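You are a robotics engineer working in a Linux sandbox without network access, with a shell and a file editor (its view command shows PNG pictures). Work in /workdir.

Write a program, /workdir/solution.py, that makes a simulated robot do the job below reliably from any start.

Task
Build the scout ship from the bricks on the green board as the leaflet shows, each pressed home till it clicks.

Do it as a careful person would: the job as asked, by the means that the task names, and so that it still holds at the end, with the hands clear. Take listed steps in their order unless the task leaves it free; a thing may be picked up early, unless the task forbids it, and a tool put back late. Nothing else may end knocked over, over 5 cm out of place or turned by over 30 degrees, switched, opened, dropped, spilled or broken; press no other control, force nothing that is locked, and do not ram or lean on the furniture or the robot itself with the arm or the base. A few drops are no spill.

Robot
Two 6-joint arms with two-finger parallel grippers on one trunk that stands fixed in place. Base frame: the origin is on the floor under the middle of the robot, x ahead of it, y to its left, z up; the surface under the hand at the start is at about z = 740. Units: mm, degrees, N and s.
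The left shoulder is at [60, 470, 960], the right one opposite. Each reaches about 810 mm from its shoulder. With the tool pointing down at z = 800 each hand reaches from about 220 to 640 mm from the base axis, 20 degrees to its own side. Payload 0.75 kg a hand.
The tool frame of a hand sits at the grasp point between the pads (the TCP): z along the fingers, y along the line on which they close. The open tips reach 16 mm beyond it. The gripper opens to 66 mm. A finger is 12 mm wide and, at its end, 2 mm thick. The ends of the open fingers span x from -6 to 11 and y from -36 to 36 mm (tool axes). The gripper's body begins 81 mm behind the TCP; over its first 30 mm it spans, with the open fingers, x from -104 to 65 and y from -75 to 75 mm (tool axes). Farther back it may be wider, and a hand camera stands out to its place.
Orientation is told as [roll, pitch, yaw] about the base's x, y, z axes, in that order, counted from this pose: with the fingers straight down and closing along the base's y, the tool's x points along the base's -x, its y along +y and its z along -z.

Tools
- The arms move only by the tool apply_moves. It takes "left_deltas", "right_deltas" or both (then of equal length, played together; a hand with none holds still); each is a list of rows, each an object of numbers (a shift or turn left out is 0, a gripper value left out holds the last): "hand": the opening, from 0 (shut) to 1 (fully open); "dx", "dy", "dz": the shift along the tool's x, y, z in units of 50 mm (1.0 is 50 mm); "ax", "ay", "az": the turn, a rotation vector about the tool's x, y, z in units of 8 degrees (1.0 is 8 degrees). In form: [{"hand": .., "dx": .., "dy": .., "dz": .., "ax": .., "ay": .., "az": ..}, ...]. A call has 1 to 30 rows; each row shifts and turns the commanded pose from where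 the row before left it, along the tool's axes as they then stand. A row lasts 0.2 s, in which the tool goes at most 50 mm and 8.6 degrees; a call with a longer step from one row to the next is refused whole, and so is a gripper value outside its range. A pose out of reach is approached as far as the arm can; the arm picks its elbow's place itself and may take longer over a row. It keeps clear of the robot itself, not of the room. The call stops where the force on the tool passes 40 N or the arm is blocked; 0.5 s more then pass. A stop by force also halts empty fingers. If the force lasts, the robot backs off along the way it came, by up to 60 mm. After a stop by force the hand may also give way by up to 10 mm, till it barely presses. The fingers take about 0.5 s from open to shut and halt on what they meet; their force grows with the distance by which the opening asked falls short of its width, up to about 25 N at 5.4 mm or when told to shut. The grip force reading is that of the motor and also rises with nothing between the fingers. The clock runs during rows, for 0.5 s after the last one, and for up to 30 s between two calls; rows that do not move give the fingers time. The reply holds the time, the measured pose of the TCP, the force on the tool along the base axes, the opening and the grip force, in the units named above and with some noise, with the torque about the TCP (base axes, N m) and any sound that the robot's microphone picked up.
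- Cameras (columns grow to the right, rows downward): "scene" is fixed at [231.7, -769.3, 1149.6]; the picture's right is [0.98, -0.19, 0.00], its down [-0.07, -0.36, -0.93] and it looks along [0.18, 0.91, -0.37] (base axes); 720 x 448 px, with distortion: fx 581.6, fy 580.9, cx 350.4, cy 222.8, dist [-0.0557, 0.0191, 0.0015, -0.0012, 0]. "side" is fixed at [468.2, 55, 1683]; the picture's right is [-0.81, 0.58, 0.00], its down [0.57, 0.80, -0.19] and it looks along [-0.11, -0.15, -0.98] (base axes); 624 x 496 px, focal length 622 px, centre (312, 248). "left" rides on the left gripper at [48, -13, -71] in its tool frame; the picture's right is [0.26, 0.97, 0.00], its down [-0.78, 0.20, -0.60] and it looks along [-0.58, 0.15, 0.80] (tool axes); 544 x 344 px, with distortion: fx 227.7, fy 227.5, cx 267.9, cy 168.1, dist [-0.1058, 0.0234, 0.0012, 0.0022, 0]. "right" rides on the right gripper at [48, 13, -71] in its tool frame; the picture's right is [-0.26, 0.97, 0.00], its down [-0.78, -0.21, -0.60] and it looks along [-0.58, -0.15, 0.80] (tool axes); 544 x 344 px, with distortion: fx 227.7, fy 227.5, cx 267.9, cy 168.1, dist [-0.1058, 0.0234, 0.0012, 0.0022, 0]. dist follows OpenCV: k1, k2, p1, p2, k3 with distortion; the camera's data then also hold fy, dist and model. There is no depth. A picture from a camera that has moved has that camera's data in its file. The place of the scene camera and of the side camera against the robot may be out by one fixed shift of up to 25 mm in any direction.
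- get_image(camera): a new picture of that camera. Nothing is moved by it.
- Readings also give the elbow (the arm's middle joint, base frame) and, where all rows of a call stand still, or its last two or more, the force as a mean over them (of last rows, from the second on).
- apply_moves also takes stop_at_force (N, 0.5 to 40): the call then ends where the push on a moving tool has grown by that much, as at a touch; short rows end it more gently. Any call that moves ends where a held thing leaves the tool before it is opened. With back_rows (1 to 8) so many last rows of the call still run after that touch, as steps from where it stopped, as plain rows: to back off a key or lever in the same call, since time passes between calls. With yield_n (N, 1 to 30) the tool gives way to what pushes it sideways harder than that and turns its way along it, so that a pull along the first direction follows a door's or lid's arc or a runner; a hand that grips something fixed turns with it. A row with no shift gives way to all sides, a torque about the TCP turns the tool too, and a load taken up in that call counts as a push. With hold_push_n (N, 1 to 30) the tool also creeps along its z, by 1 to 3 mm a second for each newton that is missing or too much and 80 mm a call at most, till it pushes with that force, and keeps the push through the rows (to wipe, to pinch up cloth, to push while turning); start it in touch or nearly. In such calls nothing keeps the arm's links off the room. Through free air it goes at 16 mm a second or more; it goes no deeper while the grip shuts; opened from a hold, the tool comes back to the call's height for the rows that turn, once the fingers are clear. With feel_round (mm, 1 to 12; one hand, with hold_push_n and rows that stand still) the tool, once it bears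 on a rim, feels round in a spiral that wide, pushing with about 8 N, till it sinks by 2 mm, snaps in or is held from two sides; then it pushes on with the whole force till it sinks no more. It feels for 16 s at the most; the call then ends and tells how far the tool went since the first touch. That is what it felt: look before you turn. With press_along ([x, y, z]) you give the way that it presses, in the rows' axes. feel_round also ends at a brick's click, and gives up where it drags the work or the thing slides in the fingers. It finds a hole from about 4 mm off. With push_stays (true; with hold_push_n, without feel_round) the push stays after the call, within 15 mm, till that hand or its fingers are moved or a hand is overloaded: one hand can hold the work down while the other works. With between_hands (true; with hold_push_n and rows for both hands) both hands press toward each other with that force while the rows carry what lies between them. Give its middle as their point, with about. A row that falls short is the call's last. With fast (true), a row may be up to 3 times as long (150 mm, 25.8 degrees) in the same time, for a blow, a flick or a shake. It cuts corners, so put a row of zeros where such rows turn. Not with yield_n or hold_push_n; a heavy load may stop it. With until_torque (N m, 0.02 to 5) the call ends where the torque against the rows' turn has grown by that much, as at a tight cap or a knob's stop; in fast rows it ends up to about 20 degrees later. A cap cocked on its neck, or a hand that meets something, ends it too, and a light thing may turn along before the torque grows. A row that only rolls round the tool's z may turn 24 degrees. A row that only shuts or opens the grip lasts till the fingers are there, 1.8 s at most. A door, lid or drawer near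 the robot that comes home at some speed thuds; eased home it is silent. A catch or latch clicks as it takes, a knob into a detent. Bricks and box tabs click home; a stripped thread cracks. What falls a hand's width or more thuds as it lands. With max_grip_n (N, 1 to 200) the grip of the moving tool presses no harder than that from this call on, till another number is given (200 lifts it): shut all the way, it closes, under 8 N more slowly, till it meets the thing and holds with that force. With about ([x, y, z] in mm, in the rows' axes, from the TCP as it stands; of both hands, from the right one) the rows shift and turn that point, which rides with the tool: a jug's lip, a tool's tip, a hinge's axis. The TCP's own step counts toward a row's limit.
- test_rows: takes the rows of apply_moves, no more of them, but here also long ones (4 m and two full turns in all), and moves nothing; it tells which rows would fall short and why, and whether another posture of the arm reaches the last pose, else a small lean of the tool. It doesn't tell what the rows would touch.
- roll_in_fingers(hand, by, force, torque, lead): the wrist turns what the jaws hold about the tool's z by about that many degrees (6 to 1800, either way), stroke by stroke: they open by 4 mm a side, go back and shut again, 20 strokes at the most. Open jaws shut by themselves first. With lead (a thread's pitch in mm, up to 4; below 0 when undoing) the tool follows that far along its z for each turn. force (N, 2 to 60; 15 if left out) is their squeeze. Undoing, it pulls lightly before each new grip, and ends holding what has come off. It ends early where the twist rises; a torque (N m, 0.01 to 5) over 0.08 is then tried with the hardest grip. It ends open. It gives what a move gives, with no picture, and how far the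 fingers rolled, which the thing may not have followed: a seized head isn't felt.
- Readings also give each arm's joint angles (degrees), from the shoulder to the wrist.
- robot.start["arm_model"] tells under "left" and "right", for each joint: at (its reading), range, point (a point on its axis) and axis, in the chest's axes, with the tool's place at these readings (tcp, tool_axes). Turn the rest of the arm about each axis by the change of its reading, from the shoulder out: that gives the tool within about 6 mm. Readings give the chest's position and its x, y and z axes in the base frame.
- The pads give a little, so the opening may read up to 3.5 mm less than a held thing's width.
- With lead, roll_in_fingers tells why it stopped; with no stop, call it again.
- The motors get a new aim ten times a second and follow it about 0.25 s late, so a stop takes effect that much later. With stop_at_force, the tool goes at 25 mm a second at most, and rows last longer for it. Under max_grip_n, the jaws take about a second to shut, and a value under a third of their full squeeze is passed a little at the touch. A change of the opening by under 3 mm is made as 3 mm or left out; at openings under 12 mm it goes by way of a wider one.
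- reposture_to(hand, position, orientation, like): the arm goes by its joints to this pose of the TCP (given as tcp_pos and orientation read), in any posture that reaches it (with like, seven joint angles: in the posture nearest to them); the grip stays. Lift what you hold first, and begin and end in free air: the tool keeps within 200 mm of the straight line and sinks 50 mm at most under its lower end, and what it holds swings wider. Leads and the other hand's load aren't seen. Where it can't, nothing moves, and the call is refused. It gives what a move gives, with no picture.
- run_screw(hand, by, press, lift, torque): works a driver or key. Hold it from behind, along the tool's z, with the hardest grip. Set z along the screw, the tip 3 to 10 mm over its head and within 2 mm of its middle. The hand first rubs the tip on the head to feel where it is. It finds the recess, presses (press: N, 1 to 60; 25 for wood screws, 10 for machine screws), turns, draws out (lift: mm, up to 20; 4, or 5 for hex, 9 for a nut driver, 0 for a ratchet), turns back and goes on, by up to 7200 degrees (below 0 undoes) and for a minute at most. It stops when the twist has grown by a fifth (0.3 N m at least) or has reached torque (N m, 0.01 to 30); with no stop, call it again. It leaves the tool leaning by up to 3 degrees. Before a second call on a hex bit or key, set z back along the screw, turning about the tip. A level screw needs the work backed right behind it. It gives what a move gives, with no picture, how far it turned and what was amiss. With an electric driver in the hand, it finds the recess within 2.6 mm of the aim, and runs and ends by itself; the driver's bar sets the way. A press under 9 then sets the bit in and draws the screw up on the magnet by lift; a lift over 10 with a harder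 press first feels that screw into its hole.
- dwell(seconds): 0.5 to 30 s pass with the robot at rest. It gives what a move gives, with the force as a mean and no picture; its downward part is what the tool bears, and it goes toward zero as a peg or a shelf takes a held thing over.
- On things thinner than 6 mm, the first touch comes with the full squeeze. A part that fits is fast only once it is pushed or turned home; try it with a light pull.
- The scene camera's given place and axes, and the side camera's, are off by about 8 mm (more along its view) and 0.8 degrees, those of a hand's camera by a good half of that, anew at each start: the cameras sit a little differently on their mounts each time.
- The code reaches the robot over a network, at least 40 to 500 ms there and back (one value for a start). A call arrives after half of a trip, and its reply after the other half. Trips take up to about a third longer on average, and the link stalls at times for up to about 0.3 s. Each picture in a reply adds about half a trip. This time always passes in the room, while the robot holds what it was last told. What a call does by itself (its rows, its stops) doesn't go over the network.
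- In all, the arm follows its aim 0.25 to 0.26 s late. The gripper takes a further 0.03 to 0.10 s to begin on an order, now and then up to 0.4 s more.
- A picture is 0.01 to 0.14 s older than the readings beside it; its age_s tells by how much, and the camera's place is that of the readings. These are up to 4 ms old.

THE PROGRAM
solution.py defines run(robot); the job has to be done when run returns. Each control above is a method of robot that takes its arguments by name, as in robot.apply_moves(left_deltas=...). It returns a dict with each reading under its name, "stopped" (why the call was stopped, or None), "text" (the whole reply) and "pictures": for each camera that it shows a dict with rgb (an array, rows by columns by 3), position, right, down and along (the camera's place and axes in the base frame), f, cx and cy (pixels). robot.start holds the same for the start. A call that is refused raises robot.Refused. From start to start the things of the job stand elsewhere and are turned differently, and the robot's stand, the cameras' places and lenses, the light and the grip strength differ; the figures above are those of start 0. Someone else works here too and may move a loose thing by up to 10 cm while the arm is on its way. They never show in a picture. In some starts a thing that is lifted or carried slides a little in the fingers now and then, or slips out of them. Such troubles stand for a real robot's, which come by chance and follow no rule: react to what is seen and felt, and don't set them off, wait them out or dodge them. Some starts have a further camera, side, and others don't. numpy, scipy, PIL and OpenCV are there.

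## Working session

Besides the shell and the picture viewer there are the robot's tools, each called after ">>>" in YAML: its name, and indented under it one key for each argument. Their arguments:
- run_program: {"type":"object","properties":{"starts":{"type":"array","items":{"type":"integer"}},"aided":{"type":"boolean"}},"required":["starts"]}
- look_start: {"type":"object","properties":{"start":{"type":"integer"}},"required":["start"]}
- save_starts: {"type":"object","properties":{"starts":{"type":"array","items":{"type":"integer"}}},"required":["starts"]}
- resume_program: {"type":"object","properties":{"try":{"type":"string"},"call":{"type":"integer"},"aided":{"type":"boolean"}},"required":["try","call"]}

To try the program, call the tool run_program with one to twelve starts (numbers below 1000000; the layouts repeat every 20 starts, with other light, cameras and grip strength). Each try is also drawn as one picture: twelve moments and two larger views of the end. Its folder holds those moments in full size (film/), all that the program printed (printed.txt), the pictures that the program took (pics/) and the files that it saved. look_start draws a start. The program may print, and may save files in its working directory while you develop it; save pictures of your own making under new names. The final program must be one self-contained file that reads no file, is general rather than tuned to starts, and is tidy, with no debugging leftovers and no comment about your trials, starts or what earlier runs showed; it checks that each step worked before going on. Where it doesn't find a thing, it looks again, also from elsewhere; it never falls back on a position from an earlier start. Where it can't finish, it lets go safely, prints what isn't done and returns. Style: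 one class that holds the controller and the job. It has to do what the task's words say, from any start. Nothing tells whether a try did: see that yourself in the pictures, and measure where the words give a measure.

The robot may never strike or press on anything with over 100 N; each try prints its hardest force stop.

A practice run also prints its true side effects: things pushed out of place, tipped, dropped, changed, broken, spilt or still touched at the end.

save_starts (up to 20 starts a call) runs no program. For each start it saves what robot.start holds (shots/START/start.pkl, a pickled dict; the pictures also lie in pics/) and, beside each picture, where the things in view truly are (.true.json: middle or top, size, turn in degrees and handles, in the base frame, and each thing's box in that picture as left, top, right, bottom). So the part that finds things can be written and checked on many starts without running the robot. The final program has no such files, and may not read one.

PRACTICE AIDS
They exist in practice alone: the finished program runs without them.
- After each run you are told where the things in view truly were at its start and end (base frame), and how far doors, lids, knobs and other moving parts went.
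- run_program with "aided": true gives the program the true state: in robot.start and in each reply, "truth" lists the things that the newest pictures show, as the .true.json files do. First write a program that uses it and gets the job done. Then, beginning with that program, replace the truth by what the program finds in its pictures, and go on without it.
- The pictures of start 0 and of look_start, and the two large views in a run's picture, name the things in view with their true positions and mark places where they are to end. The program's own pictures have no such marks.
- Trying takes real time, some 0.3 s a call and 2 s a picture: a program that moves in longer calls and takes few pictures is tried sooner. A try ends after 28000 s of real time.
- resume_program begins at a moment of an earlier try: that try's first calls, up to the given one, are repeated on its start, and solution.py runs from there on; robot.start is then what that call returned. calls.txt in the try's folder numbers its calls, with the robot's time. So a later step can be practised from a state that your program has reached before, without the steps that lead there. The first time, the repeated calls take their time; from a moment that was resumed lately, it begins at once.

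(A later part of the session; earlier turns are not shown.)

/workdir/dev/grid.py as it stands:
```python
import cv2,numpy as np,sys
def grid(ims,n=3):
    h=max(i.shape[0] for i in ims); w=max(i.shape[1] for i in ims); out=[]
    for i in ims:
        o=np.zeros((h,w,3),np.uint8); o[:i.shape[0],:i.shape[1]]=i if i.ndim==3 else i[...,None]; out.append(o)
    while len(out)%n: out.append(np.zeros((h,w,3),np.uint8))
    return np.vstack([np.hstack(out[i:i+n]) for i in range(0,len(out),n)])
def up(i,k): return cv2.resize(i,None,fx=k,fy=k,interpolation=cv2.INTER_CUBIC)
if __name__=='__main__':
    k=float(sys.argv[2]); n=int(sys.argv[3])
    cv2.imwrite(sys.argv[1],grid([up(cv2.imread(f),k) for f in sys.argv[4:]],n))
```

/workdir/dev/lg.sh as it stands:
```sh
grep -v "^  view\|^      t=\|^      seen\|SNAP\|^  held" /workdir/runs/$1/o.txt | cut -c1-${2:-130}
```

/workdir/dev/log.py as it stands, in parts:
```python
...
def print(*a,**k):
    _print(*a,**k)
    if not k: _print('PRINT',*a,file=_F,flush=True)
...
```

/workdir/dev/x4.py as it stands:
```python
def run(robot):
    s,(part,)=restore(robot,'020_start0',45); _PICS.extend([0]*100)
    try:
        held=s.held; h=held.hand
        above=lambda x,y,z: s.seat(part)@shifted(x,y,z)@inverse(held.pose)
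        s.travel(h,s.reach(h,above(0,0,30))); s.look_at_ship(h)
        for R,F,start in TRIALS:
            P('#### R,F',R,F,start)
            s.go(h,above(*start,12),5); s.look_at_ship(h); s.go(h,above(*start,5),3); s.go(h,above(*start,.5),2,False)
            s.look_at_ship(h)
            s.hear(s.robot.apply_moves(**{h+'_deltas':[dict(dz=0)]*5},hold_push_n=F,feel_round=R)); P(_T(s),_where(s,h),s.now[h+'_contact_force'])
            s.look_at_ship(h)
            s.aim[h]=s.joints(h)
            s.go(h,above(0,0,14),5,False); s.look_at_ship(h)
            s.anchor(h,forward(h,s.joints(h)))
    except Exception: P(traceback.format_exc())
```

```bash
cd /workdir; grep -v "SNAP" runs/026_start22/o.txt | awk '/^LAND t=409/{f=1} f' | head -56 | cut -c1-150; python3 dev/ov.py 026_start22 63 64 65 66 67 68
```

```text
LAND t=409
      t=410 [ 1.65 -0.82  1.18  0.1  -0.   -0.06] [-1.3, 1.9, 4.4] 14.7
  landed [ 1.28 -0.82  1.7 ] inhand [-0.13 -0.21] [-1.3, 1.9, 4.4]
      t=411 [ 1.57 -0.87  1.57 -0.   -0.4   0.07] [2.7, -3.5, 9.3] 14.7
      t=412 [ 1.57 -0.91  1.56 -0.11 -0.59  0.08] [4.1, -4.2, 8.5] 14.7
      t=412 [ 1.45 -0.83  1.57 -0.11 -0.61 -0.21] [4.7, -6.3, 9.3] 14.7
      t=413 [ 0.94 -0.54  1.65 -0.01 -0.62 -0.29] [1.5, -0.6, 8.4] 14.7
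      t=414 [ 0.6  -0.3   1.84  0.09 -0.52 -0.29] [-0.1, -0.6, 5.9] 14.7
      t=415 [ 0.48 -0.27  1.86 -0.01 -0.52 -0.3 ] [1.8, -0.8, 8.1] 14.7
      t=416 [ 0.48 -0.27  1.86 -0.01 -0.52 -0.3 ] [3.0, -2.1, 7.9] 14.7
      t=417 [ 0.35 -0.21  1.76 -0.01 -0.51 -0.2 ] [6.8, -5.4, 10.1] 14.7
      t=418 [-0.06 -0.03  1.87 -0.01 -0.42 -0.3 ] [1.4, -1.1, 7.2] 14.7
      t=418 [-0.35 -0.24  1.88 -0.   -0.32 -0.31] [4.3, -2.4, 8.3] 14.7
  slid t=418 [-0.6  0. ] [-0.35 -0.24  1.88] [4.3, -2.4, 8.3]
      t=420 [-0.23 -0.3   1.68 -0.   -0.32 -0.31] [-0.1, 0.6, 14.1] 14.7
      t=421 [-0.26 -0.2   1.58 -0.   -0.32 -0.31] [0.9, -0.8, 22.0] 14.7
      t=422 [-0.16 -0.21  1.4  -0.1  -0.31 -0.12] [0.0, 0.1, 25.3] 14.7
      t=424 [-0.19 -0.12  1.1  -0.1  -0.31 -0.11] [0.0, 0.5, 26.5] 14.7
      t=425 [-0.14 -0.09 -0.32 -0.1  -0.41 -0.1 ] [3.0, -3.0, 31.3] 14.7
      t=426 [-0.29 -0.25 -0.32 -0.1  -0.41 -0.19] [-1.8, 3.3, 2.9] 14.7
  pushed t=426 2.2 [-0.29 -0.25 -0.32 -0.1  -0.41 -0.19] clicks 2
LET_GO t=426
    fingers 25 24.6 z 753.61
      t=428 [-4.51  0.41 14.52] [4.2, -4.7, -1.7] 24.6
  view 64 t=428 l {'b': (33, 33), 'p': (79, 79)} [484.55  -9.32 -89.81 434.69  33.79 -18.67] 8
      seen [-3.61 -0.02 14.62]
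PRESS t=428
    fingers 6 5.5 z 777.38
      t=431 [-2.32  1.21  4.62] [-1.4, 2.0, 1.6] 5.5
      t=432 [0.49 0.03 4.37] [2.4, -3.0, -1.3] 5.5
      t=433 [ 1.13 -0.33  2.78] [0.8, -1.1, 1.2] 5.5
      t=434 [ 1.01 -0.36  2.25] [0.3, -2.6, 16.6] 5.5
      t=436 [ 1.01 -0.25  2.14] [2.1, -2.2, 21.5] 5.5
      t=437 [ 1.01 -0.25  2.24] [-1.0, 1.8, 22.1] 5.5
      t=438 [ 0.99 -0.19  2.15] [2.4, -3.8, 30.5] 5.5
      t=440 [ 0.99 -0.19  2.15] [-0.5, 0.2, 31.3] 5.5
      t=441 [ 0.93 -0.11  2.17] [0.1, 0.9, 33.6] 5.5
      t=442 [ 0.93 -0.11  2.17] [0.2, -0.5, 37.1] 5.5
    t=443 ['stopped in row 2 (left hand): the force on the tool passed its limit at 44 N (the readings are from after the stop); the commanded pose is
      t=443 [ 0.9  -0.33  2.27] [-2.3, 0.9, 4.0] 5.5
  pushed t=443 inf [ 0.9  -0.33  2.27] clicks 2
    fingers 25 24.4 z 798.26
  view 65 t=446 l {'b': (42, 42), 'p': (89, 89)} [484.56  -9.31 -89.81 434.44  34.1  -18.64] 8
      seen [ 0.97 -2.86 35.68]
    close goal z 758.14
      t=449 [-2.45  1.74  5.58] [-3.8, 4.3, 0.4] 24.4
      t=450 [-2.35  0.87  6.37] [-4.0, 4.8, 0.2] 24.4
      t=451 [-0.01 -1.51  6.86] [1.4, -1.3, 1.4] 24.4
      t=452 [ 2.55 -1.78  4.97] [1.1, 0.1, 0.5] 24.4
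      t=453 [ 0.25  1.29 -2.3 ] [-0.9, 1.3, 0.4] 24.4
      t=454 [-1.7   1.37 -2.81] [-4.1, 4.9, 0.9] 24.4
      t=455 [ 0.54  0.   -4.6 ] [-2.2, 1.9, 1.0] 24.4
    fingers 0 15.5 z 757.22
    fingers 0 14.7 z 757.21
  view 66 t=459 l {'b': (33, 33)} [484.57  -9.34 -89.81 434.43  34.12 -18.65] 7
  grip 66 27 [ 0.32  0.14 -0.2 ] 14.7
```

View /workdir/view/a.png

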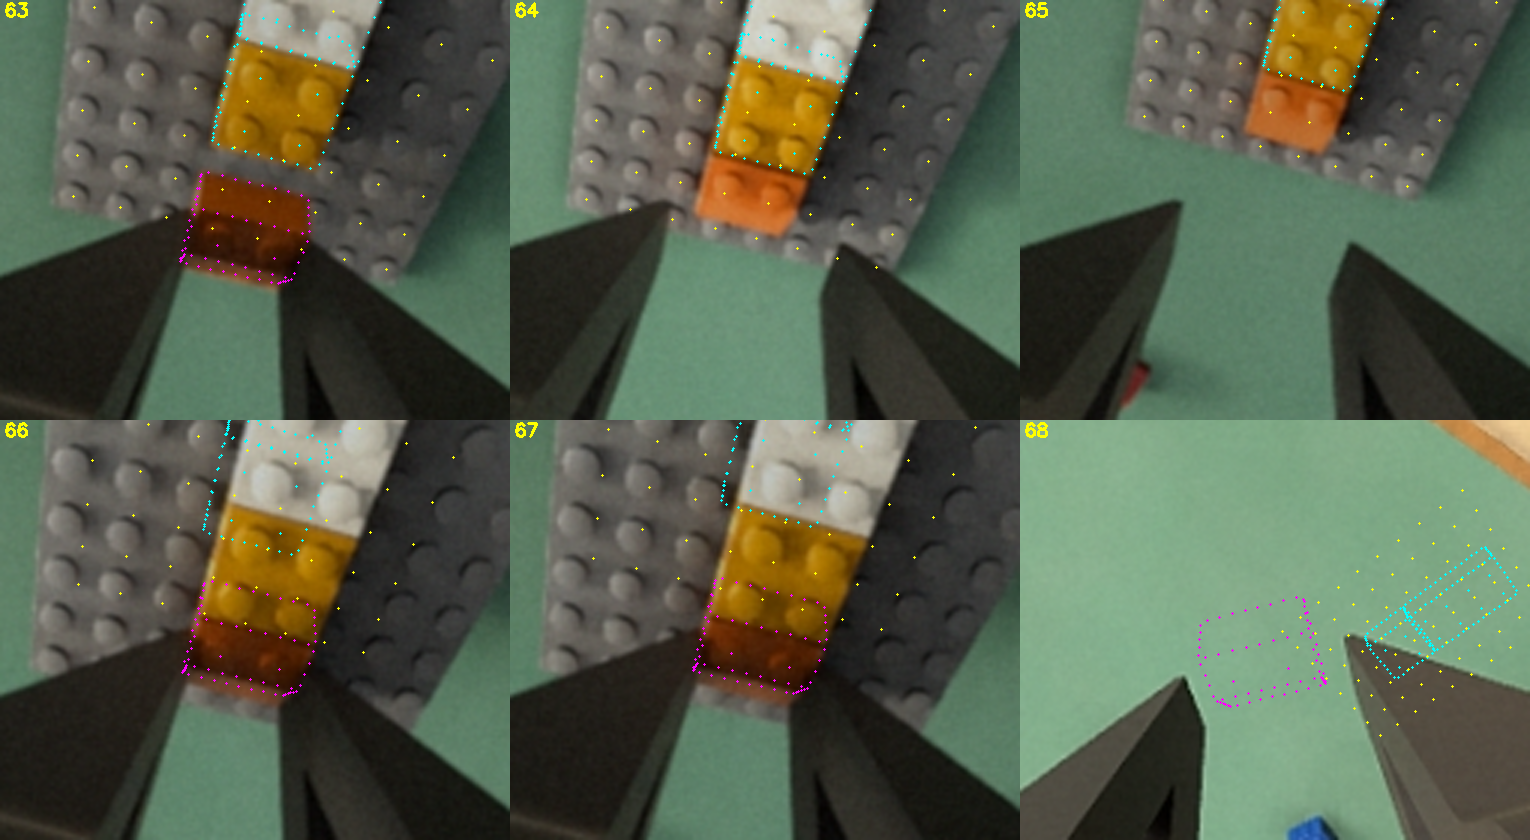

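```bash
cd /workdir; cat dev/pushes.py; python3 dev/pushes.py '026_*' | cut -c1-190 | head -130
```

```text
"""pushes.py runs...: for each push the (z,force) steps"""
import sys,re,glob
for pat in sys.argv[1:]:
  for f in sorted(glob.glob(f'runs/{pat}/o.txt')):
    print('##',f.split('/')[1]); seq=[]; col=''; tip=''
    for l in open(f):
        if l.startswith('====='): col=l.split()[1]
        if l.startswith('  held'): tip=-float(re.findall(r'-?\d+\.?\d*',l)[2])-16
        if l.startswith(('  slid','PRESS')): seq=[]; kind='P' if l.startswith('PRESS') else 's'
        m=re.match(r'\s+t=\d+ \[([^\]]*)\] \[([^\]]*)\] ([\d.]+)',l)
        if m: seq.append(f"{float(m[1].split()[2]):.1f}/{float(m[2].split(',')[2]):.0f}")
        if 'click' in l and 'heard' in l: seq.append('CLICK')
        if l.startswith('  pushed'): print(f'{col:6s} tip{tip:4.1f} {kind}',' '.join(seq[-9:]))
## 026_start21
## 026_start22
white  tip 4.4 s 0.9/21 0.8/23 0.7/25 0.6/27 -0.4/28 -1.3/32 -1.7/34 -2.1/36 -2.3/4
white  tip 4.4 P 5.9/1 4.7/1 0.8/3 0.6/14 0.3/24 0.3/24 CLICK -0.0/30 0.1/7
yellow tip 4.8 s 1.4/15 1.5/20 1.4/27 1.4/27 1.4/30 1.3/4
yellow tip 4.8 s 1.8/16 1.8/22 1.8/24 1.8/30 1.8/5
yellow tip 4.8 s CLICK 0.1/15 0.1/4
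orange tip 4.8 s 1.7/14 1.6/22 1.4/25 1.1/26 -0.3/31 -0.3/3
orange tip 4.8 P 2.8/1 2.2/17 2.1/22 2.2/22 2.1/30 2.1/31 2.2/34 2.2/37 2.3/4
## 026_start23
white  tip 3.0 s 1.4/14 1.3/20 1.2/21 0.1/25 -1.2/30 -0.8/2
white  tip 3.0 P 6.0/-2 0.1/4 -0.2/14 -0.2/19 -0.3/27 -0.3/28 CLICK -0.4/34 0.1/3
yellow tip 4.5 s 0.6/13 CLICK 0.1/21 0.4/5
orange tip 6.9 s CLICK -0.2/16 -0.1/6
blue   tip 5.5 s CLICK -0.1/13 0.0/3
blue   tip 6.5 s CLICK -0.2/13 -0.0/1
white  tip 3.5 s 0.8/16 CLICK -0.6/21 -0.2/2
black  tip 6.3 s CLICK -0.4/15 -0.2/5
red    tip 5.7 s CLICK -0.6/16 -0.5/6
## 026_start24
white  tip 4.6 s 0.5/22 -0.4/27 -0.6/28 -0.8/28 -1.1/29 -1.4/30 CLICK -3.1/34 -1.9/0
yellow tip 6.7 s 1.0/14 CLICK -0.4/22 -0.2/9
orange tip 3.3 s 1.8/14 1.7/22 1.4/24 0.7/29 1.0/4
orange tip 3.3 s 0.3/12 CLICK -0.5/17 -0.3/1
blue   tip 4.2 s 0.9/14 CLICK -0.2/19 0.2/1
blue   tip 5.4 s 1.6/11 CLICK -0.1/15 -0.0/3
white  tip 3.6 s 1.4/18 1.3/20 CLICK 0.1/23 0.2/6
black  tip 3.7 s 1.5/15 1.3/24 1.3/24 0.9/24 0.9/27 0.6/28 0.4/31 0.7/0
black  tip 3.7 s 0.7/15 0.6/19 0.6/21 0.5/27 0.5/26 0.4/30 0.7/6
## 026_start26
white  tip 4.5 s 1.3/13 -0.1/16 -0.5/20 -1.6/23 -1.3/4
white  tip 4.5 P 5.0/2 0.9/3 0.7/17 0.6/22 0.4/22 0.5/32 CLICK -0.6/30 -0.1/3
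yellow tip 5.2 s CLICK -0.1/14 -0.1/9
orange tip 5.8 s 0.6/12 -1.7/14 -1.4/2
orange tip 5.8 P 5.0/1 1.5/1 1.1/15 0.9/21 0.8/25 0.7/29 CLICK 0.5/34 1.2/4
blue   tip 4.5 s CLICK -0.7/15 -0.5/6
blue   tip 4.7 s 1.2/10 CLICK 0.0/14 0.2/2
white  tip 4.0 s 1.6/10 1.3/16 0.7/18 -0.2/22 CLICK -1.2/26 -0.8/1
black  tip 4.7 s 0.5/14 CLICK -2.6/17 -2.3/6
red    tip 4.9 s CLICK 0.2/15 0.3/2
## 026_start27
white  tip 4.4 s 1.2/26 1.0/28 0.7/28 0.1/28 -0.3/29 -0.6/30 CLICK -2.1/34 -2.2/2
yellow tip 6.2 s 1.5/14 1.4/22 1.5/23 1.5/25 1.4/32 1.4/5
yellow tip 6.2 s 0.2/14 CLICK 0.1/22 0.1/8
orange tip 3.9 s 1.2/12 CLICK 0.0/18 0.1/1
blue   tip 5.7 s CLICK 0.1/15 0.1/8
blue   tip 4.5 s 1.5/16 1.4/21 1.3/26 1.3/29 1.3/5
blue   tip 4.5 s 1.9/16 1.9/24 1.8/26 1.5/29 1.5/3
blue   tip 4.5 s -0.2/16 CLICK -0.3/21 -0.3/7
## 026_start28
white  tip 3.5 s 1.4/16 1.3/21 1.2/24 1.0/25 0.6/26 -0.2/29 -1.8/31 -1.3/1
white  tip 3.5 P 6.3/1 4.8/0 0.8/4 0.7/15 0.6/22 0.5/26 CLICK 0.4/31 0.5/6
yellow tip 5.0 s 0.1/12 CLICK -0.3/17 -0.2/2
orange tip 4.9 s 0.8/12 CLICK 0.1/17 0.1/6
blue   tip 3.7 s 1.7/16 1.5/22 1.2/28 1.2/26 1.1/29 1.1/9
blue   tip 3.7 s 0.6/12 CLICK -0.5/18 -0.5/1
blue   tip 3.5 s CLICK -0.0/14 -0.1/3
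white  tip 3.5 s 1.5/17 1.3/20 CLICK 0.2/25 0.2/5
black  tip 4.4 s 0.9/14 CLICK -0.3/19 -0.3/3
red    tip 4.1 s CLICK 0.2/11 0.2/5
## 026_start29
white  tip 6.0 s 1.2/19 1.3/21 1.3/22 -0.2/27 -0.2/26 -0.7/29 -1.1/32 -1.6/33 -1.4/5
white  tip 6.0 P 8.5/-2 6.8/0 2.1/5 1.7/14 1.4/21 1.5/25 1.3/30 1.3/34 1.9/2
## 026_start30
white  tip 4.5 s 1.6/15 1.2/21 -0.5/25 -0.5/25 -2.0/26 -1.8/0
white  tip 4.5 P 0.3/2 0.2/12 0.2/21 0.1/25 0.1/26 0.0/27 CLICK 0.0/36 0.2/4
yellow tip 5.0 s 1.2/17 1.1/19 -0.0/20 -2.6/23 CLICK -2.7/3
orange tip 5.6 s 0.0/16 CLICK -1.1/21 -1.1/7
blue   tip 5.5 s CLICK -0.1/18 -0.1/8
blue   tip 4.5 s 0.3/12 CLICK -0.1/19 -0.0/7
white  tip 3.6 s 1.8/14 CLICK 0.5/20 0.5/7
black  tip 3.9 s 0.9/12 CLICK -0.3/18 0.1/1
red    tip 3.4 s CLICK -0.1/13 -0.2/9
## 026_start34
white  tip 6.5 s 1.1/25 1.0/28 0.8/29 0.1/29 -0.3/32 -0.9/33 -1.5/35 -1.8/38 -1.6/2
white  tip 6.5 P 5.7/1 2.5/3 2.2/18 2.1/21 2.1/26 2.0/28 2.0/34 1.7/36 2.1/7
white  tip 6.5 s 1.3/23 1.3/26 0.6/30 0.6/30 0.5/31 0.3/33 -0.3/34 -0.5/39 -0.3/2
white  tip 6.5 s -0.4/9 -0.4/16 -0.4/18 -0.5/24 -0.5/27 -0.5/32 -0.5/35 -0.6/39 0.3/-0
white  tip 6.5 s -0.4/7 -0.5/15 -0.6/22 -0.6/24 -0.7/29 -0.7/32 -0.7/33 -0.6/1
white  tip 6.5 P 2.4/6 2.0/17 1.3/23 1.3/26 1.2/26 1.1/32 1.0/36 CLICK 1.2/7
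yellow tip 4.9 s 1.5/9 1.3/16 CLICK 0.5/16 0.3/0
orange tip 4.5 s 1.0/12 1.0/16 CLICK -0.0/20 -0.0/5
blue   tip 4.4 s CLICK -0.3/12 -0.2/4
blue   tip 5.6 s 1.2/17 1.1/25 0.9/26 0.4/22 0.3/29 0.3/2
blue   tip 5.6 s 0.1/11 CLICK -1.2/18 -1.2/3
white  tip 3.7 s 1.1/17 1.0/20 CLICK -0.0/21 0.2/-0
black  tip 4.2 s 1.3/13 1.3/16 CLICK 0.2/18 0.3/3
red    tip 4.2 s 1.1/12 CLICK 0.1/15 0.1/1
## 026_start36
white  tip 4.4 s 1.5/19 1.4/22 1.5/22 1.4/28 1.3/29 1.2/30 0.7/31 0.3/38 -0.4/8
white  tip 4.4 s 0.0/15 0.0/21 0.0/25 0.1/30 0.0/31 0.0/36 0.1/39 -0.1/4
white  tip 4.4 s 0.1/16 0.1/21 0.1/21 -0.0/30 0.1/34 0.1/39 -0.1/4
white  tip 4.4 P 4.3/1 3.2/6 3.0/16 2.9/22 2.9/26 2.9/30 3.0/34 3.0/37 3.0/5
white  tip 4.4 s 0.8/26 0.8/26 0.7/29 0.6/29 -1.0/29 -1.1/31 -1.4/33 -1.4/38 -1.8/3
white  tip 4.4 P 5.3/0 1.5/4 1.3/16 1.3/23 1.3/26 1.3/31 CLICK 1.1/33 1.1/7
yellow tip 5.3 s 0.8/16 CLICK -0.6/22 -0.6/4
orange tip 4.6 s 0.2/16 0.2/22 CLICK -0.4/23 -0.5/4
blue   tip 4.6 s CLICK 0.5/16 0.5/3
blue   tip 3.3 s 1.7/17 1.7/19 1.7/24 1.6/26 0.9/27 0.5/27 0.4/29 0.3/1
blue   tip 3.3 s 2.1/17 2.1/17 2.1/23 1.9/26 1.8/26 0.5/27 -0.0/32 -0.2/2
blue   tip 3.3 P 7.5/2 4.7/2 2.0/6 2.0/15 2.0/20 2.0/26 2.0/27 2.0/36 1.9/7
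blue   tip 3.3 s 1.5/12 CLICK 0.4/18 0.4/1
## 026_start37
white  tip 4.5 s 1.2/14 1.0/19 0.9/22 -1.0/24 -1.3/25 -1.8/27 -2.1/29 -1.6/2
white  tip 4.5 P 0.7/14 0.9/20 0.8/25 0.7/26 0.4/27 -0.1/30 CLICK -0.3/37 0.2/2
yellow tip 6.1 s CLICK -0.1/16 -0.1/10
orange tip 4.9 s CLICK -0.3/13 -0.2/4
blue   tip 3.9 s 0.7/12 -0.2/18 CLICK -0.3/19 1.4/0
blue   tip 6.2 s CLICK -0.5/13 -0.4/6
white  tip 3.9 s 1.5/13 1.4/22 1.3/25 1.2/26 0.6/33 0.6/33 0.6/36 1.1/2
white  tip 3.9 s 0.4/14 0.3/18 CLICK -0.8/22 -0.6/3
black  tip 4.5 s 1.3/15 CLICK -0.1/18 -0.0/5
red    tip 5.1 s 1.1/1 0.6/11 CLICK -0.1/16 3.4/-0
```

```bash
cd /workdir; grep -l feel_round dev/*.py bak -r | head; grep -n "" runs/026_start22/calls.txt | awk -F'[ :]+' '1' | grep -E "\b(42[5-9]|44[3-9])\." | cut -c1-120 | head; echo; dev/lg.sh 026_start29 150 | awk '/^HOVER/{f=1} f' | head -40
```

```text
dev/x4.py
309:309 425.9 s apply_moves
310:310 426.9 s apply_moves
311:311 428.4 s apply_moves
312:312 428.5 s get_image
324:324 443.1 s apply_moves
325:325 444.6 s apply_moves
326:326 445.5 s reposture_to
327:327 446.5 s apply_moves
328:328 446.6 s get_image
329:329 449.0 s apply_moves

HOVER t=141
  grip 22 28 [ 1.02 -0.78 -0.7 ] 14.8
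  grip 23 29 [ 0.87 -0.21 -0.64] 14.8
LAND t=151
  landed [0.1  0.03 1.7 ] inhand [ 1.   -0.49] [-1.3, 2.0, 5.3]
  slid t=153 [0 0] [0.1  0.03 1.7 ] [-1.3, 2.0, 5.3]
  pushed t=167 3.27 [ 0.16 -0.1  -1.4  -0.26 -0.04  0.17] clicks 0
LET_GO t=167
    fingers 25 24.7 z 755.07
PRESS t=170
    fingers 6 5.2 z 778.77
    t=186 ['stopped in row 3 (left hand): the force on the tool passed its limit at 41 N (the readings are from after the stop); the commanded pose is
  pushed t=186 inf [0.2  0.13 1.87] clicks 0
    fingers 25 25.4 z 795.99
    close goal z 758.69
    fingers 0 15.5 z 759.26
    fingers 0 14.8 z 759.77
  grip 26 33 [ 0.25 -0.34 -0.64] 14.8
HOVER t=209
PRINT white brick: the plate isn't where it was
RECOVER t=211
LOCATE_PLATE t=215
SET_DOWN t=274
  grip 42 35 [ 0.3  -0.43 -0.49] 14.8
LET_GO t=281
    fingers 25 24.7 z 755.16
  fit white [427.21 119.61 757.4 ] (108, 504, False, 3, 40)
TAKE t=290 white left cost 2 open 46 tooltilt 2 q [-44.  46.  75.   0.  58.   8.] want [ -4.35   0.   -19.3   -1.84  -1.84  89.99]
    close goal z 756.19
    fingers 0 31.7 z 755.55
    fingers 0 30.8 z 755.45
  grip 46 38 [ 0.7  -0.25 -0.  ] 30.8
SET_DOWN t=309
  grip 47 39 [ 0.72 -0.25  0.  ] 30.8
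LET_GO t=316
    fingers 41 40.7 z 752.73
  fit white [426.89 119.66 757.14] (148, 521, False, 2, 30)
TAKE t=325 white left cost 1 open 30 tooltilt 2 q [-44.  44.  79.   2.  54. -72.] want [ -4.56   0.   -19.3    0.     0.17   0.  ]
    close goal z 756.02
    fingers 0 15.5 z 756.33
```

```bash
cd /workdir; grep -v SNAP runs/026_start24/o.txt | awk '/===== black/{f=1} f' | awk '/^LAND/{f=1} f' | head -75 | cut -c1-130
```

```text
LAND t=733
      t=734 [ 2.61 -0.27  1.84  0.11  0.05  0.06] [-5.4, -4.3, 9.0] 14.6
  landed [ 2.67 -0.27  1.7 ] inhand [ 0.01 -0.48] [-5.4, -4.3, 9.0]
      t=735 [ 2.47 -2.31  1.54 -0.18 -0.36  0.06] [-2.1, -0.5, 9.9] 14.6
      t=736 [ 2.45 -2.55  1.54 -0.28 -0.36  0.06] [-1.0, 0.0, 9.0] 14.6
      t=738 [ 2.45 -2.55  1.64 -0.28 -0.36  0.06] [-2.3, 0.6, 5.9] 14.6
      t=739 [ 2.35 -2.68  1.53 -0.38 -0.36  0.06] [0.6, 2.0, 7.9] 14.6
      t=740 [ 2.35 -2.58  1.63 -0.38 -0.36  0.06] [0.6, 2.5, 5.2] 14.6
      t=741 [ 2.25 -2.57  1.53 -0.38 -0.36  0.06] [1.6, 3.0, 9.0] 14.6
      t=742 [ 2.15 -2.64  1.53 -0.38 -0.36 -0.14] [0.9, 4.6, 7.8] 14.6
      t=743 [ 1.31 -2.14  1.57 -0.18 -0.16  0.16] [1.1, 2.6, 6.2] 14.6
      t=744 [ 1.21 -2.13  1.57 -0.18 -0.16  0.16] [2.6, 4.7, 8.0] 14.6
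      t=745 [ 1.02 -2.02  1.57 -0.18 -0.16  0.16] [3.3, 3.7, 9.4] 14.6
  slid t=745 [-0.6  0. ] [ 1.02 -2.02  1.57] [3.3, 3.7, 9.4]
      t=747 [ 1.01 -2.13  1.47 -0.18 -0.16  0.26] [0.3, -0.3, 15.0] 14.6
      t=748 [ 1.07 -2.37  1.33 -0.38 -0.37  0.16] [-2.1, -2.1, 23.6] 14.6
      t=750 [ 1.07 -2.38  1.33 -0.37 -0.37  0.26] [-1.7, -1.4, 24.2] 14.6
      t=752 [ 1.07 -2.52  0.93 -0.47 -0.37  0.37] [-0.4, 0.7, 24.0] 14.6
      t=753 [ 1.07 -2.52  0.93 -0.47 -0.37  0.27] [-0.1, 1.3, 26.9] 14.6
      t=754 [ 0.97 -2.51  0.63 -0.47 -0.37  0.27] [0.4, 1.7, 27.9] 14.6
      t=756 [ 0.97 -2.5   0.43 -0.48 -0.37  0.17] [1.0, 1.3, 31.4] 14.6
      t=757 [-0.6  -3.27  0.73 -0.47 -0.37  0.27] [-1.8, -2.0, 0.2] 14.6
  pushed t=757 1.13 [-0.6  -3.27  0.73 -0.47 -0.37  0.27] clicks 6
  view 97 t=757 r {'b': (51, 51), 'p': (91, 91)} [ 381.29 -124.84  -89.93  358.93 -195.79   94.63] 2
      seen [ 0.25 -3.11  0.97 -0.49 -0.36  0.11]
      t=760 [ 0.22 -3.51  1.07 -0.49 -0.36  0.11] [-0.3, 0.0, 0.8] 14.6
      t=761 [ 0.21 -3.61  0.97 -0.49 -0.36  0.11] [0.6, 0.6, 3.0] 14.6
      t=762 [ 0.24 -3.56  0.9  -0.61 -0.16 -0.09] [0.8, 1.2, 6.3] 14.6
      t=763 [ 0.2  -3.33  0.89 -0.5  -0.26  0.21] [0.6, 0.8, 3.8] 14.6
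  slid t=763 [-0.8  0.7] [ 0.2  -3.33  0.89] [0.6, 0.8, 3.8]
  view 98 t=763 r {'b': (34, 51), 'p': (90, 90)} [ 381.32 -124.84  -89.93  359.65 -195.77   94.72] 2
      seen [ 0.24 -2.57  0.92 -0.46 -0.26  0.14]
      t=766 [ 0.15 -1.89  0.94 -0.27 -0.15  0.04] [-2.6, -1.5, 1.3] 14.6
      t=767 [ 0.15 -2.    0.94 -0.26 -0.15  0.14] [-0.6, -1.4, 2.0] 14.6
      t=768 [ 0.15 -2.    0.94 -0.26 -0.15  0.14] [0.1, 0.2, 4.1] 14.6
      t=769 [ 0.27 -2.1   0.93 -0.26 -0.25  0.14] [1.0, -0.3, 5.7] 14.6
      t=770 [ 0.25 -1.91  0.84 -0.26 -0.15  0.14] [0.0, 1.0, 1.6] 14.6
  slid t=770 [-0.8  0.7] [ 0.25 -1.91  0.84] [0.0, 1.0, 1.6]
      t=772 [ 0.25 -2.01  0.74 -0.26 -0.15  0.14] [-1.3, -2.9, 15.3] 14.6
      t=773 [ 0.28 -2.13  0.62 -0.36 -0.25  0.14] [-1.1, -0.8, 19.4] 14.6
      t=775 [ 0.28 -2.17  0.62 -0.46 -0.26  0.14] [0.2, -0.3, 21.3] 14.6
      t=776 [ 0.27 -2.28  0.52 -0.46 -0.26  0.24] [0.8, 0.8, 27.4] 14.6
      t=778 [ 0.17 -2.27  0.52 -0.46 -0.26  0.24] [0.1, 0.2, 26.1] 14.6
      t=780 [ 0.25 -2.22  0.39 -0.35 -0.46  0.34] [0.4, 1.8, 29.8] 14.6
      t=781 [ 0.31 -2.26  0.71 -0.46 -0.36  0.14] [-2.3, -1.3, 5.6] 14.6
  pushed t=781 0.44 [ 0.31 -2.26  0.71 -0.46 -0.36  0.14] clicks 6
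  view 99 t=781 r {'b': (51, 51), 'p': (90, 90)} [ 381.37 -124.86  -89.92  359.32 -195.78   94.66] 2
      seen [ 0.32 -2.51  0.8  -0.47 -0.37  0.18]
  slid t=781 [-0.8 -0.7] [ 0.32 -2.51  0.8 ] [-2.3, -1.3, 5.6]
  view 100 t=781 r {'b': (51, 51), 'p': (90, 90)} [ 381.33 -124.88  -89.92  359.04 -195.7    94.67] 2
      seen [ 0.24 -2.82  0.85 -0.49 -0.37  0.17]
  slid t=781 [-0.8 -0.7] [ 0.24 -2.82  0.85] [-2.3, -1.3, 5.6]
  view 101 t=781 r {'b': (51, 51), 'p': (90, 90)} [ 381.27 -124.89  -89.93  358.91 -195.68   94.65] 2
      seen [ 0.24 -3.    0.9  -0.51 -0.38  0.19]
  slid t=781 [-0.8 -0.7] [ 0.24 -3.    0.9 ] [-2.3, -1.3, 5.6]
  view 102 t=781 r {'b': (51, 51), 'p': (91, 91)} [ 381.21 -124.91  -89.93  358.81 -195.69   94.67] 2
      seen [ 0.27 -3.15  0.94 -0.53 -0.38  0.17]
PRINT black brick: the black brick doesn't get over its seat
LET_GO t=781
    fingers 25 24.7 z 765.6
      t=789 [ 0.33 -3.54 18.38] [0.6, 0.0, -1.5] 24.7
    fingers 25 24.7 z 790.79
  view 103 t=790 r {'b': (67, 67), 'p': (101, 101)} [ 381.21 -124.96  -89.93  358.99 -195.77   94.61] 3
      seen [ 0.68 -3.62 18.65]
    close goal z 767.1
      t=793 [ 0.13 -2.39  6.38] [-2.3, -1.1, 1.4] 24.7
      t=794 [ 0.64 -3.15  5.9 ] [-2.8, -1.4, 0.7] 24.7
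      t=795 [ 0.96 -4.43  0.65] [0.2, 0.3, 1.6] 24.7
      t=797 [ 1.2  -2.78 -3.65] [-0.8, 0.7, 1.1] 24.7
    fingers 0 15.6 z 768.18
    fingers 0 14.6 z 768.18
  view 104 t=802 r {'b': (63, 63)} [ 381.27 -124.96  -89.92  358.95 -195.75   94.61] 5
  grip 104 24 [-2.64 -0.12 -0.23] 14.6
HOVER t=802
  view 105 t=804 r {'b': (63, 63)} [ 381.25 -124.96  -89.93  358.95 -195.75   94.61] 5
```

```bash
cd /workdir; python3 dev/ov.py 026_start24 95 96 97 102 103 104; grep -n "feel_round" dev/x4.py; grep -E "\b(16[6-9]|18[6-9])\." runs/026_start29/calls.txt | head; grep -E "\b(78[0-9]|790)\." runs/026_start24/calls.txt | head -12
```

```text
11:            s.hear(s.robot.apply_moves(**{h+'_deltas':[dict(dz=0)]*5},hold_push_n=F,feel_round=R)); P(_T(s),_where(s,h),s.now[h+'_contact_force'])
76 166.7 s apply_moves
77 168.1 s apply_moves
78 169.8 s apply_moves
90 187.4 s apply_moves
91 188.5 s reposture_to
92 189.9 s apply_moves
475 780.9 s apply_moves
476 781.2 s get_image
477 782.5 s get_image
478 783.9 s get_image
479 785.1 s get_image
480 787.1 s apply_moves
481 788.8 s apply_moves
482 789.9 s apply_moves
483 790.5 s get_image
```

View /workdir/view/a.png

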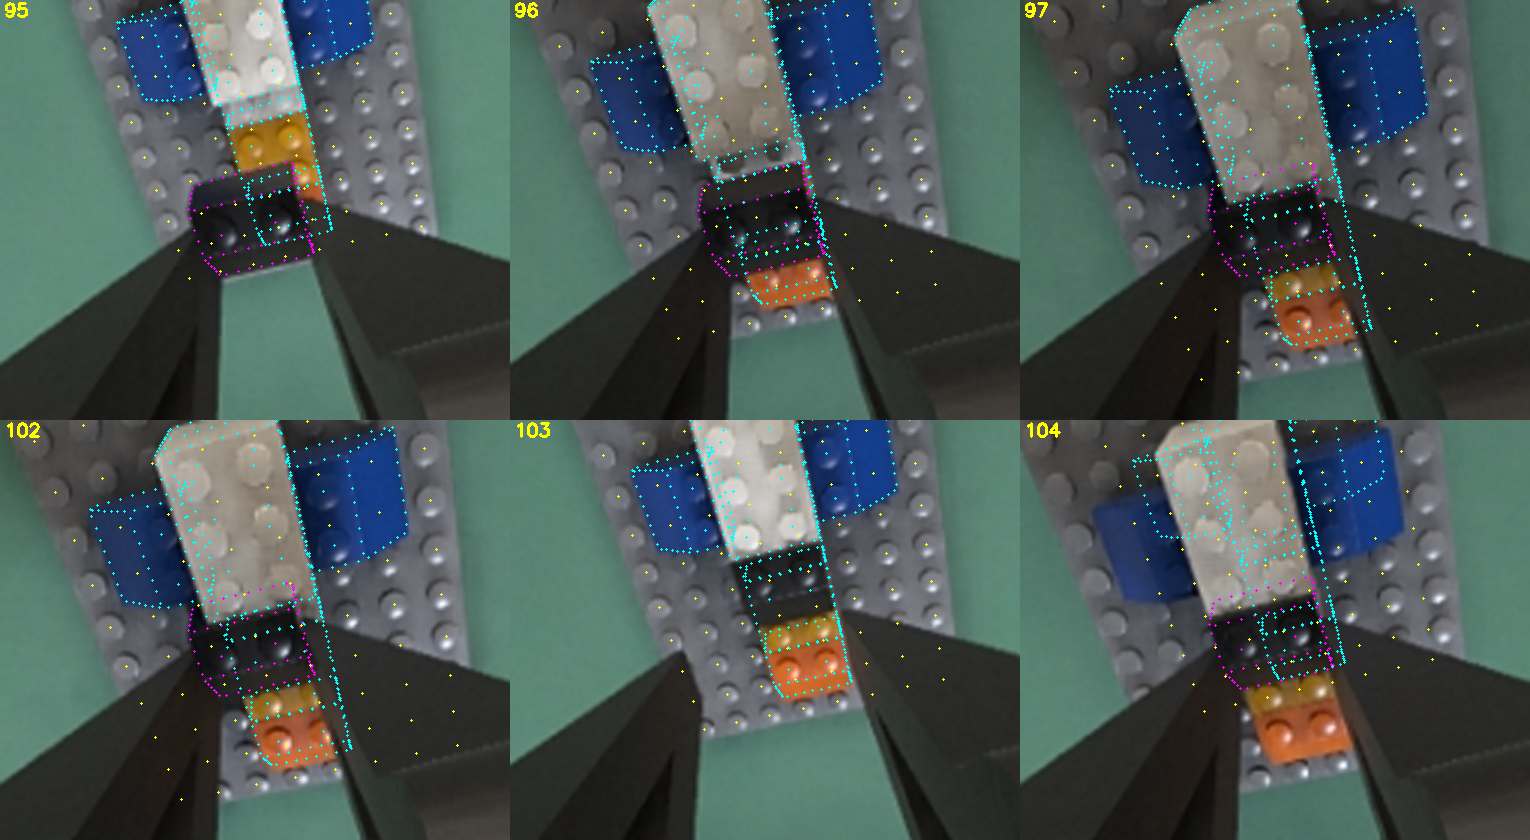

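```bash
cd /workdir; cp solution.py bak/solution_026.py; cat > solution.py <<'E'
def run(robot):
    seen={}
    for cam in ('left','right','scene'):
        for t in robot.get_image(camera=cam).get('truth',[]):
            if any(k in t['name'] for k in('plate','white','black','orange','yellow')): seen[t['name']]={k:v for k,v in t.items() if k not in('name','box','size')}
    for k,v in seen.items(): print(k[:30],v)
E
grep -n "get_image" runs/026_start29/calls.txt | sed -n 22,30p; grep -n get_image runs/026_start22/calls.txt | sed -n 64,69p;  grep -n get_image runs/026_start24/calls.txt | sed -n 102,107p; cat dev/x4.py
```

```text
61:61 141.8 s get_image
63:63 146.9 s get_image
65:65 149.4 s get_image
79:79 170.3 s get_image
93:93 190.3 s get_image
106:106 209.5 s get_image
108:108 211.6 s get_image
112:112 216.7 s get_image
114:114 222.2 s get_image
291:291 407.0 s get_image
312:312 428.5 s get_image
328:328 446.6 s get_image
339:339 458.8 s get_image
341:341 460.1 s get_image
346:346 469.3 s get_image
478:478 783.9 s get_image
479:479 785.1 s get_image
483:483 790.5 s get_image
491:491 802.7 s get_image
493:493 804.6 s get_image
497:497 810.1 s get_image
def run(robot):
    s,(part,)=restore(robot,'020_start0',45); _PICS.extend([0]*100)
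    try:
        held=s.held; h=held.hand
        above=lambda x,y,z: s.seat(part)@shifted(x,y,z)@inverse(held.pose)
        s.travel(h,s.reach(h,above(0,0,30))); s.look_at_ship(h)
        for R,F,start in TRIALS:
            P('#### R,F',R,F,start)
            s.go(h,above(*start,12),5); s.look_at_ship(h); s.go(h,above(*start,5),3); s.go(h,above(*start,.5),2,False)
            s.look_at_ship(h)
            s.hear(s.robot.apply_moves(**{h+'_deltas':[dict(dz=0)]*5},hold_push_n=F,feel_round=R)); P(_T(s),_where(s,h),s.now[h+'_contact_force'])
            s.look_at_ship(h)
            s.aim[h]=s.joints(h)
            s.go(h,above(0,0,14),5,False); s.look_at_ship(h)
            s.anchor(h,forward(h,s.joints(h)))
    except Exception: P(traceback.format_exc())
```

>>> resume_program:
  try: "026_start29"
  call: 93
  aided: true

```text
start 29: the program ran to its end; ended at 193 s after 3 calls; force stops 1, the hardest at 41 N; side effects: none; picture: runs/027_start29/film.png
truly, at the start (base frame, mm): grey base plate middle [416.0, 116.0, 750.0], turned 161.0 degrees; white two-by-four brick middle [458.0, -17.0, 754.0], turned -91.0 degrees; yellow two-by-two brick middle [473.0, 215.0, 754.0], turned 149.0 degrees; orange two-by-two sloped brick middle [515.0, 5.0, 754.0], turned 125.0 degrees; blue two-by-two sloped brick middle [507.0, 262.0, 754.0], turned 11.0 degrees; blue two-by-two sloped brick middle [453.0, 47.0, 754.0], turned -122.0 degrees; white two-by-three brick middle [405.0, -16.0, 754.0], turned -88.0 degrees; black two-by-two sloped brick middle [509.0, 195.0, 754.0], turned 95.0 degrees; red two-by-two sloped brick middle [493.0, 47.0, 754.0], turned 147.0 degrees; purple two-by-two brick middle [406.0, 240.0, 754.0], turned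 -86.0 degrees; building board middle [480.0, 90.0, 744.0], turned -90.0 degrees; scout ship leaflet middle [753.0, 63.0, 873.0], turned -91.0 degrees
truly, at the end (base frame, mm): grey base plate middle [416.0, 116.0, 750.0], turned 161.0 degrees; white two-by-four brick middle [401.0, 121.0, 757.0], turned 161.0 degrees; yellow two-by-two brick middle [473.0, 215.0, 754.0], turned 149.0 degrees; orange two-by-two sloped brick middle [515.0, 5.0, 754.0], turned 125.0 degrees; blue two-by-two sloped brick middle [507.0, 262.0, 754.0], turned 12.0 degrees; blue two-by-two sloped brick middle [453.0, 47.0, 754.0], turned -122.0 degrees; white two-by-three brick middle [405.0, -16.0, 754.0], turned -88.0 degrees; black two-by-two sloped brick middle [509.0, 195.0, 754.0], turned 95.0 degrees; red two-by-two sloped brick middle [493.0, 47.0, 754.0], turned 147.0 degrees; building board middle [480.0, 90.0, 744.0], turned -90.0 degrees; purple two-by-two brick middle [406.0, 240.0, 754.0], turned -86.0 degrees; scout ship leaflet middle [753.0, 63.0, 873.0], turned -91.0 degrees
grey base plate {'centre': [416.0, 116.0, 750.0], 'yaw': 161.0, 'tilt': 0, 'foot_top_z': [748.0, 753.0]}
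white two-by-four brick {'centre': [401.0, 121.0, 757.0], 'yaw': 161.0, 'tilt': 2, 'foot_top_z': [751.0, 764.0]}
yellow two-by-two brick {'centre': [473.0, 215.0, 754.0], 'yaw': 149.0, 'tilt': 0, 'foot_top_z': [748.0, 759.0]}
orange two-by-two sloped brick {'centre': [515.0, 5.0, 754.0], 'yaw': 125.0, 'tilt': 0, 'foot_top_z': [748.0, 759.0]}
white two-by-three brick {'centre': [405.0, -16.0, 754.0], 'yaw': -88.0, 'tilt': 0, 'foot_top_z': [748.0, 759.0]}
black two-by-two sloped brick {'centre': [509.0, 195.0, 754.0], 'yaw': 95.0, 'tilt': 0, 'foot_top_z': [748.0, 759.0]}
```

>>> resume_program:
  try: "026_start29"
  call: 106
  aided: true

```text
start 29: the program ran to its end; ended at 212 s after 3 calls; force stops 0; side effects: scout is still touched; picture: runs/028_start29/film.png
truly, at the start (base frame, mm): grey base plate middle [416.0, 116.0, 750.0], turned 161.0 degrees; white two-by-four brick middle [458.0, -17.0, 754.0], turned -91.0 degrees; yellow two-by-two brick middle [473.0, 215.0, 754.0], turned 149.0 degrees; orange two-by-two sloped brick middle [515.0, 5.0, 754.0], turned 125.0 degrees; blue two-by-two sloped brick middle [507.0, 262.0, 754.0], turned 11.0 degrees; blue two-by-two sloped brick middle [453.0, 47.0, 754.0], turned -122.0 degrees; white two-by-three brick middle [405.0, -16.0, 754.0], turned -88.0 degrees; black two-by-two sloped brick middle [509.0, 195.0, 754.0], turned 95.0 degrees; red two-by-two sloped brick middle [493.0, 47.0, 754.0], turned 147.0 degrees; purple two-by-two brick middle [406.0, 240.0, 754.0], turned -86.0 degrees; building board middle [480.0, 90.0, 744.0], turned -90.0 degrees; scout ship leaflet middle [753.0, 63.0, 873.0], turned -91.0 degrees
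truly, at the end (base frame, mm): grey base plate middle [417.0, 115.0, 781.0], turned 161.0 degrees; white two-by-four brick middle [402.0, 121.0, 788.0], turned 161.0 degrees; yellow two-by-two brick middle [473.0, 215.0, 754.0], turned 149.0 degrees; orange two-by-two sloped brick middle [515.0, 5.0, 754.0], turned 125.0 degrees; blue two-by-two sloped brick middle [507.0, 262.0, 754.0], turned 12.0 degrees; blue two-by-two sloped brick middle [453.0, 47.0, 754.0], turned -122.0 degrees; white two-by-three brick middle [405.0, -16.0, 754.0], turned -88.0 degrees; black two-by-two sloped brick middle [509.0, 195.0, 754.0], turned 95.0 degrees; red two-by-two sloped brick middle [493.0, 47.0, 754.0], turned 147.0 degrees; building board middle [480.0, 90.0, 744.0], turned -90.0 degrees; purple two-by-two brick middle [406.0, 240.0, 754.0], turned -86.0 degrees; scout ship leaflet middle [753.0, 63.0, 873.0], turned -91.0 degrees
grey base plate {'centre': [417.0, 115.0, 781.0], 'yaw': 161.0, 'tilt': 0, 'foot_top_z': [778.0, 784.0]}
white two-by-four brick {'centre': [402.0, 121.0, 788.0], 'yaw': 161.0, 'tilt': 2, 'foot_top_z': [782.0, 794.0]}
yellow two-by-two brick {'centre': [473.0, 215.0, 754.0], 'yaw': 149.0, 'tilt': 0, 'foot_top_z': [748.0, 759.0]}
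orange two-by-two sloped brick {'centre': [515.0, 5.0, 754.0], 'yaw': 125.0, 'tilt': 0, 'foot_top_z': [748.0, 759.0]}
white two-by-three brick {'centre': [405.0, -16.0, 754.0], 'yaw': -88.0, 'tilt': 0, 'foot_top_z': [748.0, 759.0]}
black two-by-two sloped brick {'centre': [509.0, 195.0, 754.0], 'yaw': 95.0, 'tilt': 0, 'foot_top_z': [748.0, 759.0]}
```

>>> resume_program:
  try: "026_start22"
  call: 328
  aided: true

```text
start 22: the program ran to its end; ended at 447 s after 3 calls; force stops 1, the hardest at 44 N; side effects: none; picture: runs/029_start22/film.png
truly, at the start (base frame, mm): grey base plate middle [425.0, 24.0, 750.0], turned 160.0 degrees; white two-by-four brick middle [509.0, -129.0, 754.0], turned -116.0 degrees; yellow two-by-two brick middle [347.0, 171.0, 746.0], turned -168.0 degrees; orange two-by-two sloped brick middle [417.0, -52.0, 754.0], turned 127.0 degrees; blue two-by-two sloped brick middle [438.0, 262.0, 746.0], turned -82.0 degrees; blue two-by-two sloped brick middle [530.0, 55.0, 754.0], turned 64.0 degrees; white two-by-three brick middle [405.0, -116.0, 754.0], turned -88.0 degrees; black two-by-two sloped brick middle [468.0, 104.0, 754.0], turned 90.0 degrees; red two-by-two sloped brick middle [535.0, -31.0, 754.0], turned 133.0 degrees; purple two-by-two brick middle [406.0, 141.0, 754.0], turned -86.0 degrees; building board middle [480.0, -10.0, 744.0], turned -90.0 degrees
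truly, at the end (base frame, mm): grey base plate middle [430.0, 34.0, 750.0], turned 161.0 degrees; white two-by-four brick middle [415.0, 39.0, 757.0], turned 161.0 degrees; yellow two-by-two brick middle [437.0, 31.0, 757.0], turned -19.0 degrees; orange two-by-two sloped brick middle [452.0, 26.0, 758.0], turned -19.0 degrees; blue two-by-two sloped brick middle [438.0, 262.0, 746.0], turned -82.0 degrees; blue two-by-two sloped brick middle [529.0, 56.0, 754.0], turned 64.0 degrees; white two-by-three brick middle [404.0, -115.0, 754.0], turned -88.0 degrees; black two-by-two sloped brick middle [467.0, 104.0, 754.0], turned 90.0 degrees; red two-by-two sloped brick middle [534.0, -30.0, 754.0], turned 133.0 degrees; building board middle [479.0, -10.0, 744.0], turned -90.0 degrees; purple two-by-two brick middle [405.0, 141.0, 754.0], turned -86.0 degrees; scout ship leaflet middle [759.0, 8.0, 873.0], turned -85.0 degrees
grey base plate {'centre': [430.0, 34.0, 750.0], 'yaw': 161.0, 'tilt': 0, 'foot_top_z': [748.0, 753.0]}
white two-by-four brick {'centre': [415.0, 39.0, 757.0], 'yaw': 161.0, 'tilt': 0, 'foot_top_z': [751.0, 762.0]}
yellow two-by-two brick {'centre': [437.0, 31.0, 757.0], 'yaw': -19.0, 'tilt': 0, 'foot_top_z': [751.0, 763.0]}
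orange two-by-two sloped brick {'centre': [452.0, 26.0, 758.0], 'yaw': -19.0, 'tilt': 1, 'foot_top_z': [752.0, 764.0]}
white two-by-three brick {'centre': [404.0, -115.0, 754.0], 'yaw': -88.0, 'tilt': 0, 'foot_top_z': [748.0, 759.0]}
black two-by-two sloped brick {'centre': [467.0, 104.0, 754.0], 'yaw': 90.0, 'tilt': 0, 'foot_top_z': [748.0, 759.0]}
```

>>> resume_program:
  try: "026_start24"
  call: 483
  aided: true

```text
start 24: the program ran to its end; ended at 793 s after 3 calls; force stops 0; side effects: none; picture: runs/030_start24/film.png
truly, at the start (base frame, mm): grey base plate middle [332.0, -123.0, 750.0], turned -88.0 degrees; white two-by-four brick middle [257.0, -106.0, 748.0], turned 83.0 degrees; yellow two-by-two brick middle [346.0, 133.0, 746.0], turned 146.0 degrees; orange two-by-two sloped brick middle [363.0, -38.0, 754.0], turned -56.0 degrees; blue two-by-two sloped brick middle [296.0, 100.0, 746.0], turned 74.0 degrees; blue two-by-two sloped brick middle [428.0, -196.0, 754.0], turned 31.0 degrees; white two-by-three brick middle [261.0, -153.0, 749.0], turned 109.0 degrees; black two-by-two sloped brick middle [279.0, -50.0, 754.0], turned -36.0 degrees; red two-by-two sloped brick middle [324.0, -55.0, 754.0], turned 3.0 degrees; purple two-by-two brick middle [306.0, 27.0, 754.0], turned -86.0 degrees; building board middle [381.0, -123.0, 744.0], turned -90.0 degrees; scout ship leaflet middle [634.0, -158.0, 873.0], turned -83.0 degrees
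truly, at the end (base frame, mm): grey base plate middle [360.0, -194.0, 750.0], turned -85.0 degrees; white two-by-four brick middle [361.0, -210.0, 757.0], turned -85.0 degrees; yellow two-by-two brick middle [359.0, -186.0, 757.0], turned 5.0 degrees; orange two-by-two sloped brick middle [358.0, -170.0, 757.0], turned 95.0 degrees; blue two-by-two sloped brick middle [377.0, -209.0, 757.0], turned 5.0 degrees; blue two-by-two sloped brick middle [345.0, -212.0, 757.0], turned -175.0 degrees; white two-by-three brick middle [361.0, -214.0, 766.0], turned 95.0 degrees; black two-by-two sloped brick middle [360.0, -194.0, 768.0], turned 95.0 degrees; red two-by-two sloped brick middle [324.0, -56.0, 754.0], turned 3.0 degrees; building board middle [381.0, -123.0, 744.0], turned -90.0 degrees; purple two-by-two brick middle [307.0, 27.0, 754.0], turned -86.0 degrees; scout ship leaflet middle [634.0, -158.0, 873.0], turned -83.0 degrees
grey base plate {'centre': [360.0, -194.0, 750.0], 'yaw': -85.0, 'tilt': 0, 'foot_top_z': [748.0, 753.0]}
white two-by-four brick {'centre': [361.0, -210.0, 757.0], 'yaw': -85.0, 'tilt': 0, 'foot_top_z': [751.0, 762.0]}
yellow two-by-two brick {'centre': [359.0, -186.0, 757.0], 'yaw': 5.0, 'tilt': 0, 'foot_top_z': [751.0, 763.0]}
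orange two-by-two sloped brick {'centre': [358.0, -170.0, 757.0], 'yaw': 95.0, 'tilt': 0, 'foot_top_z': [751.0, 763.0]}
white two-by-three brick {'centre': [361.0, -214.0, 766.0], 'yaw': 95.0, 'tilt': 0, 'foot_top_z': [761.0, 772.0]}
black two-by-two sloped brick {'centre': [360.0, -194.0, 768.0], 'yaw': 95.0, 'tilt': 1, 'foot_top_z': [762.0, 774.0]}
```

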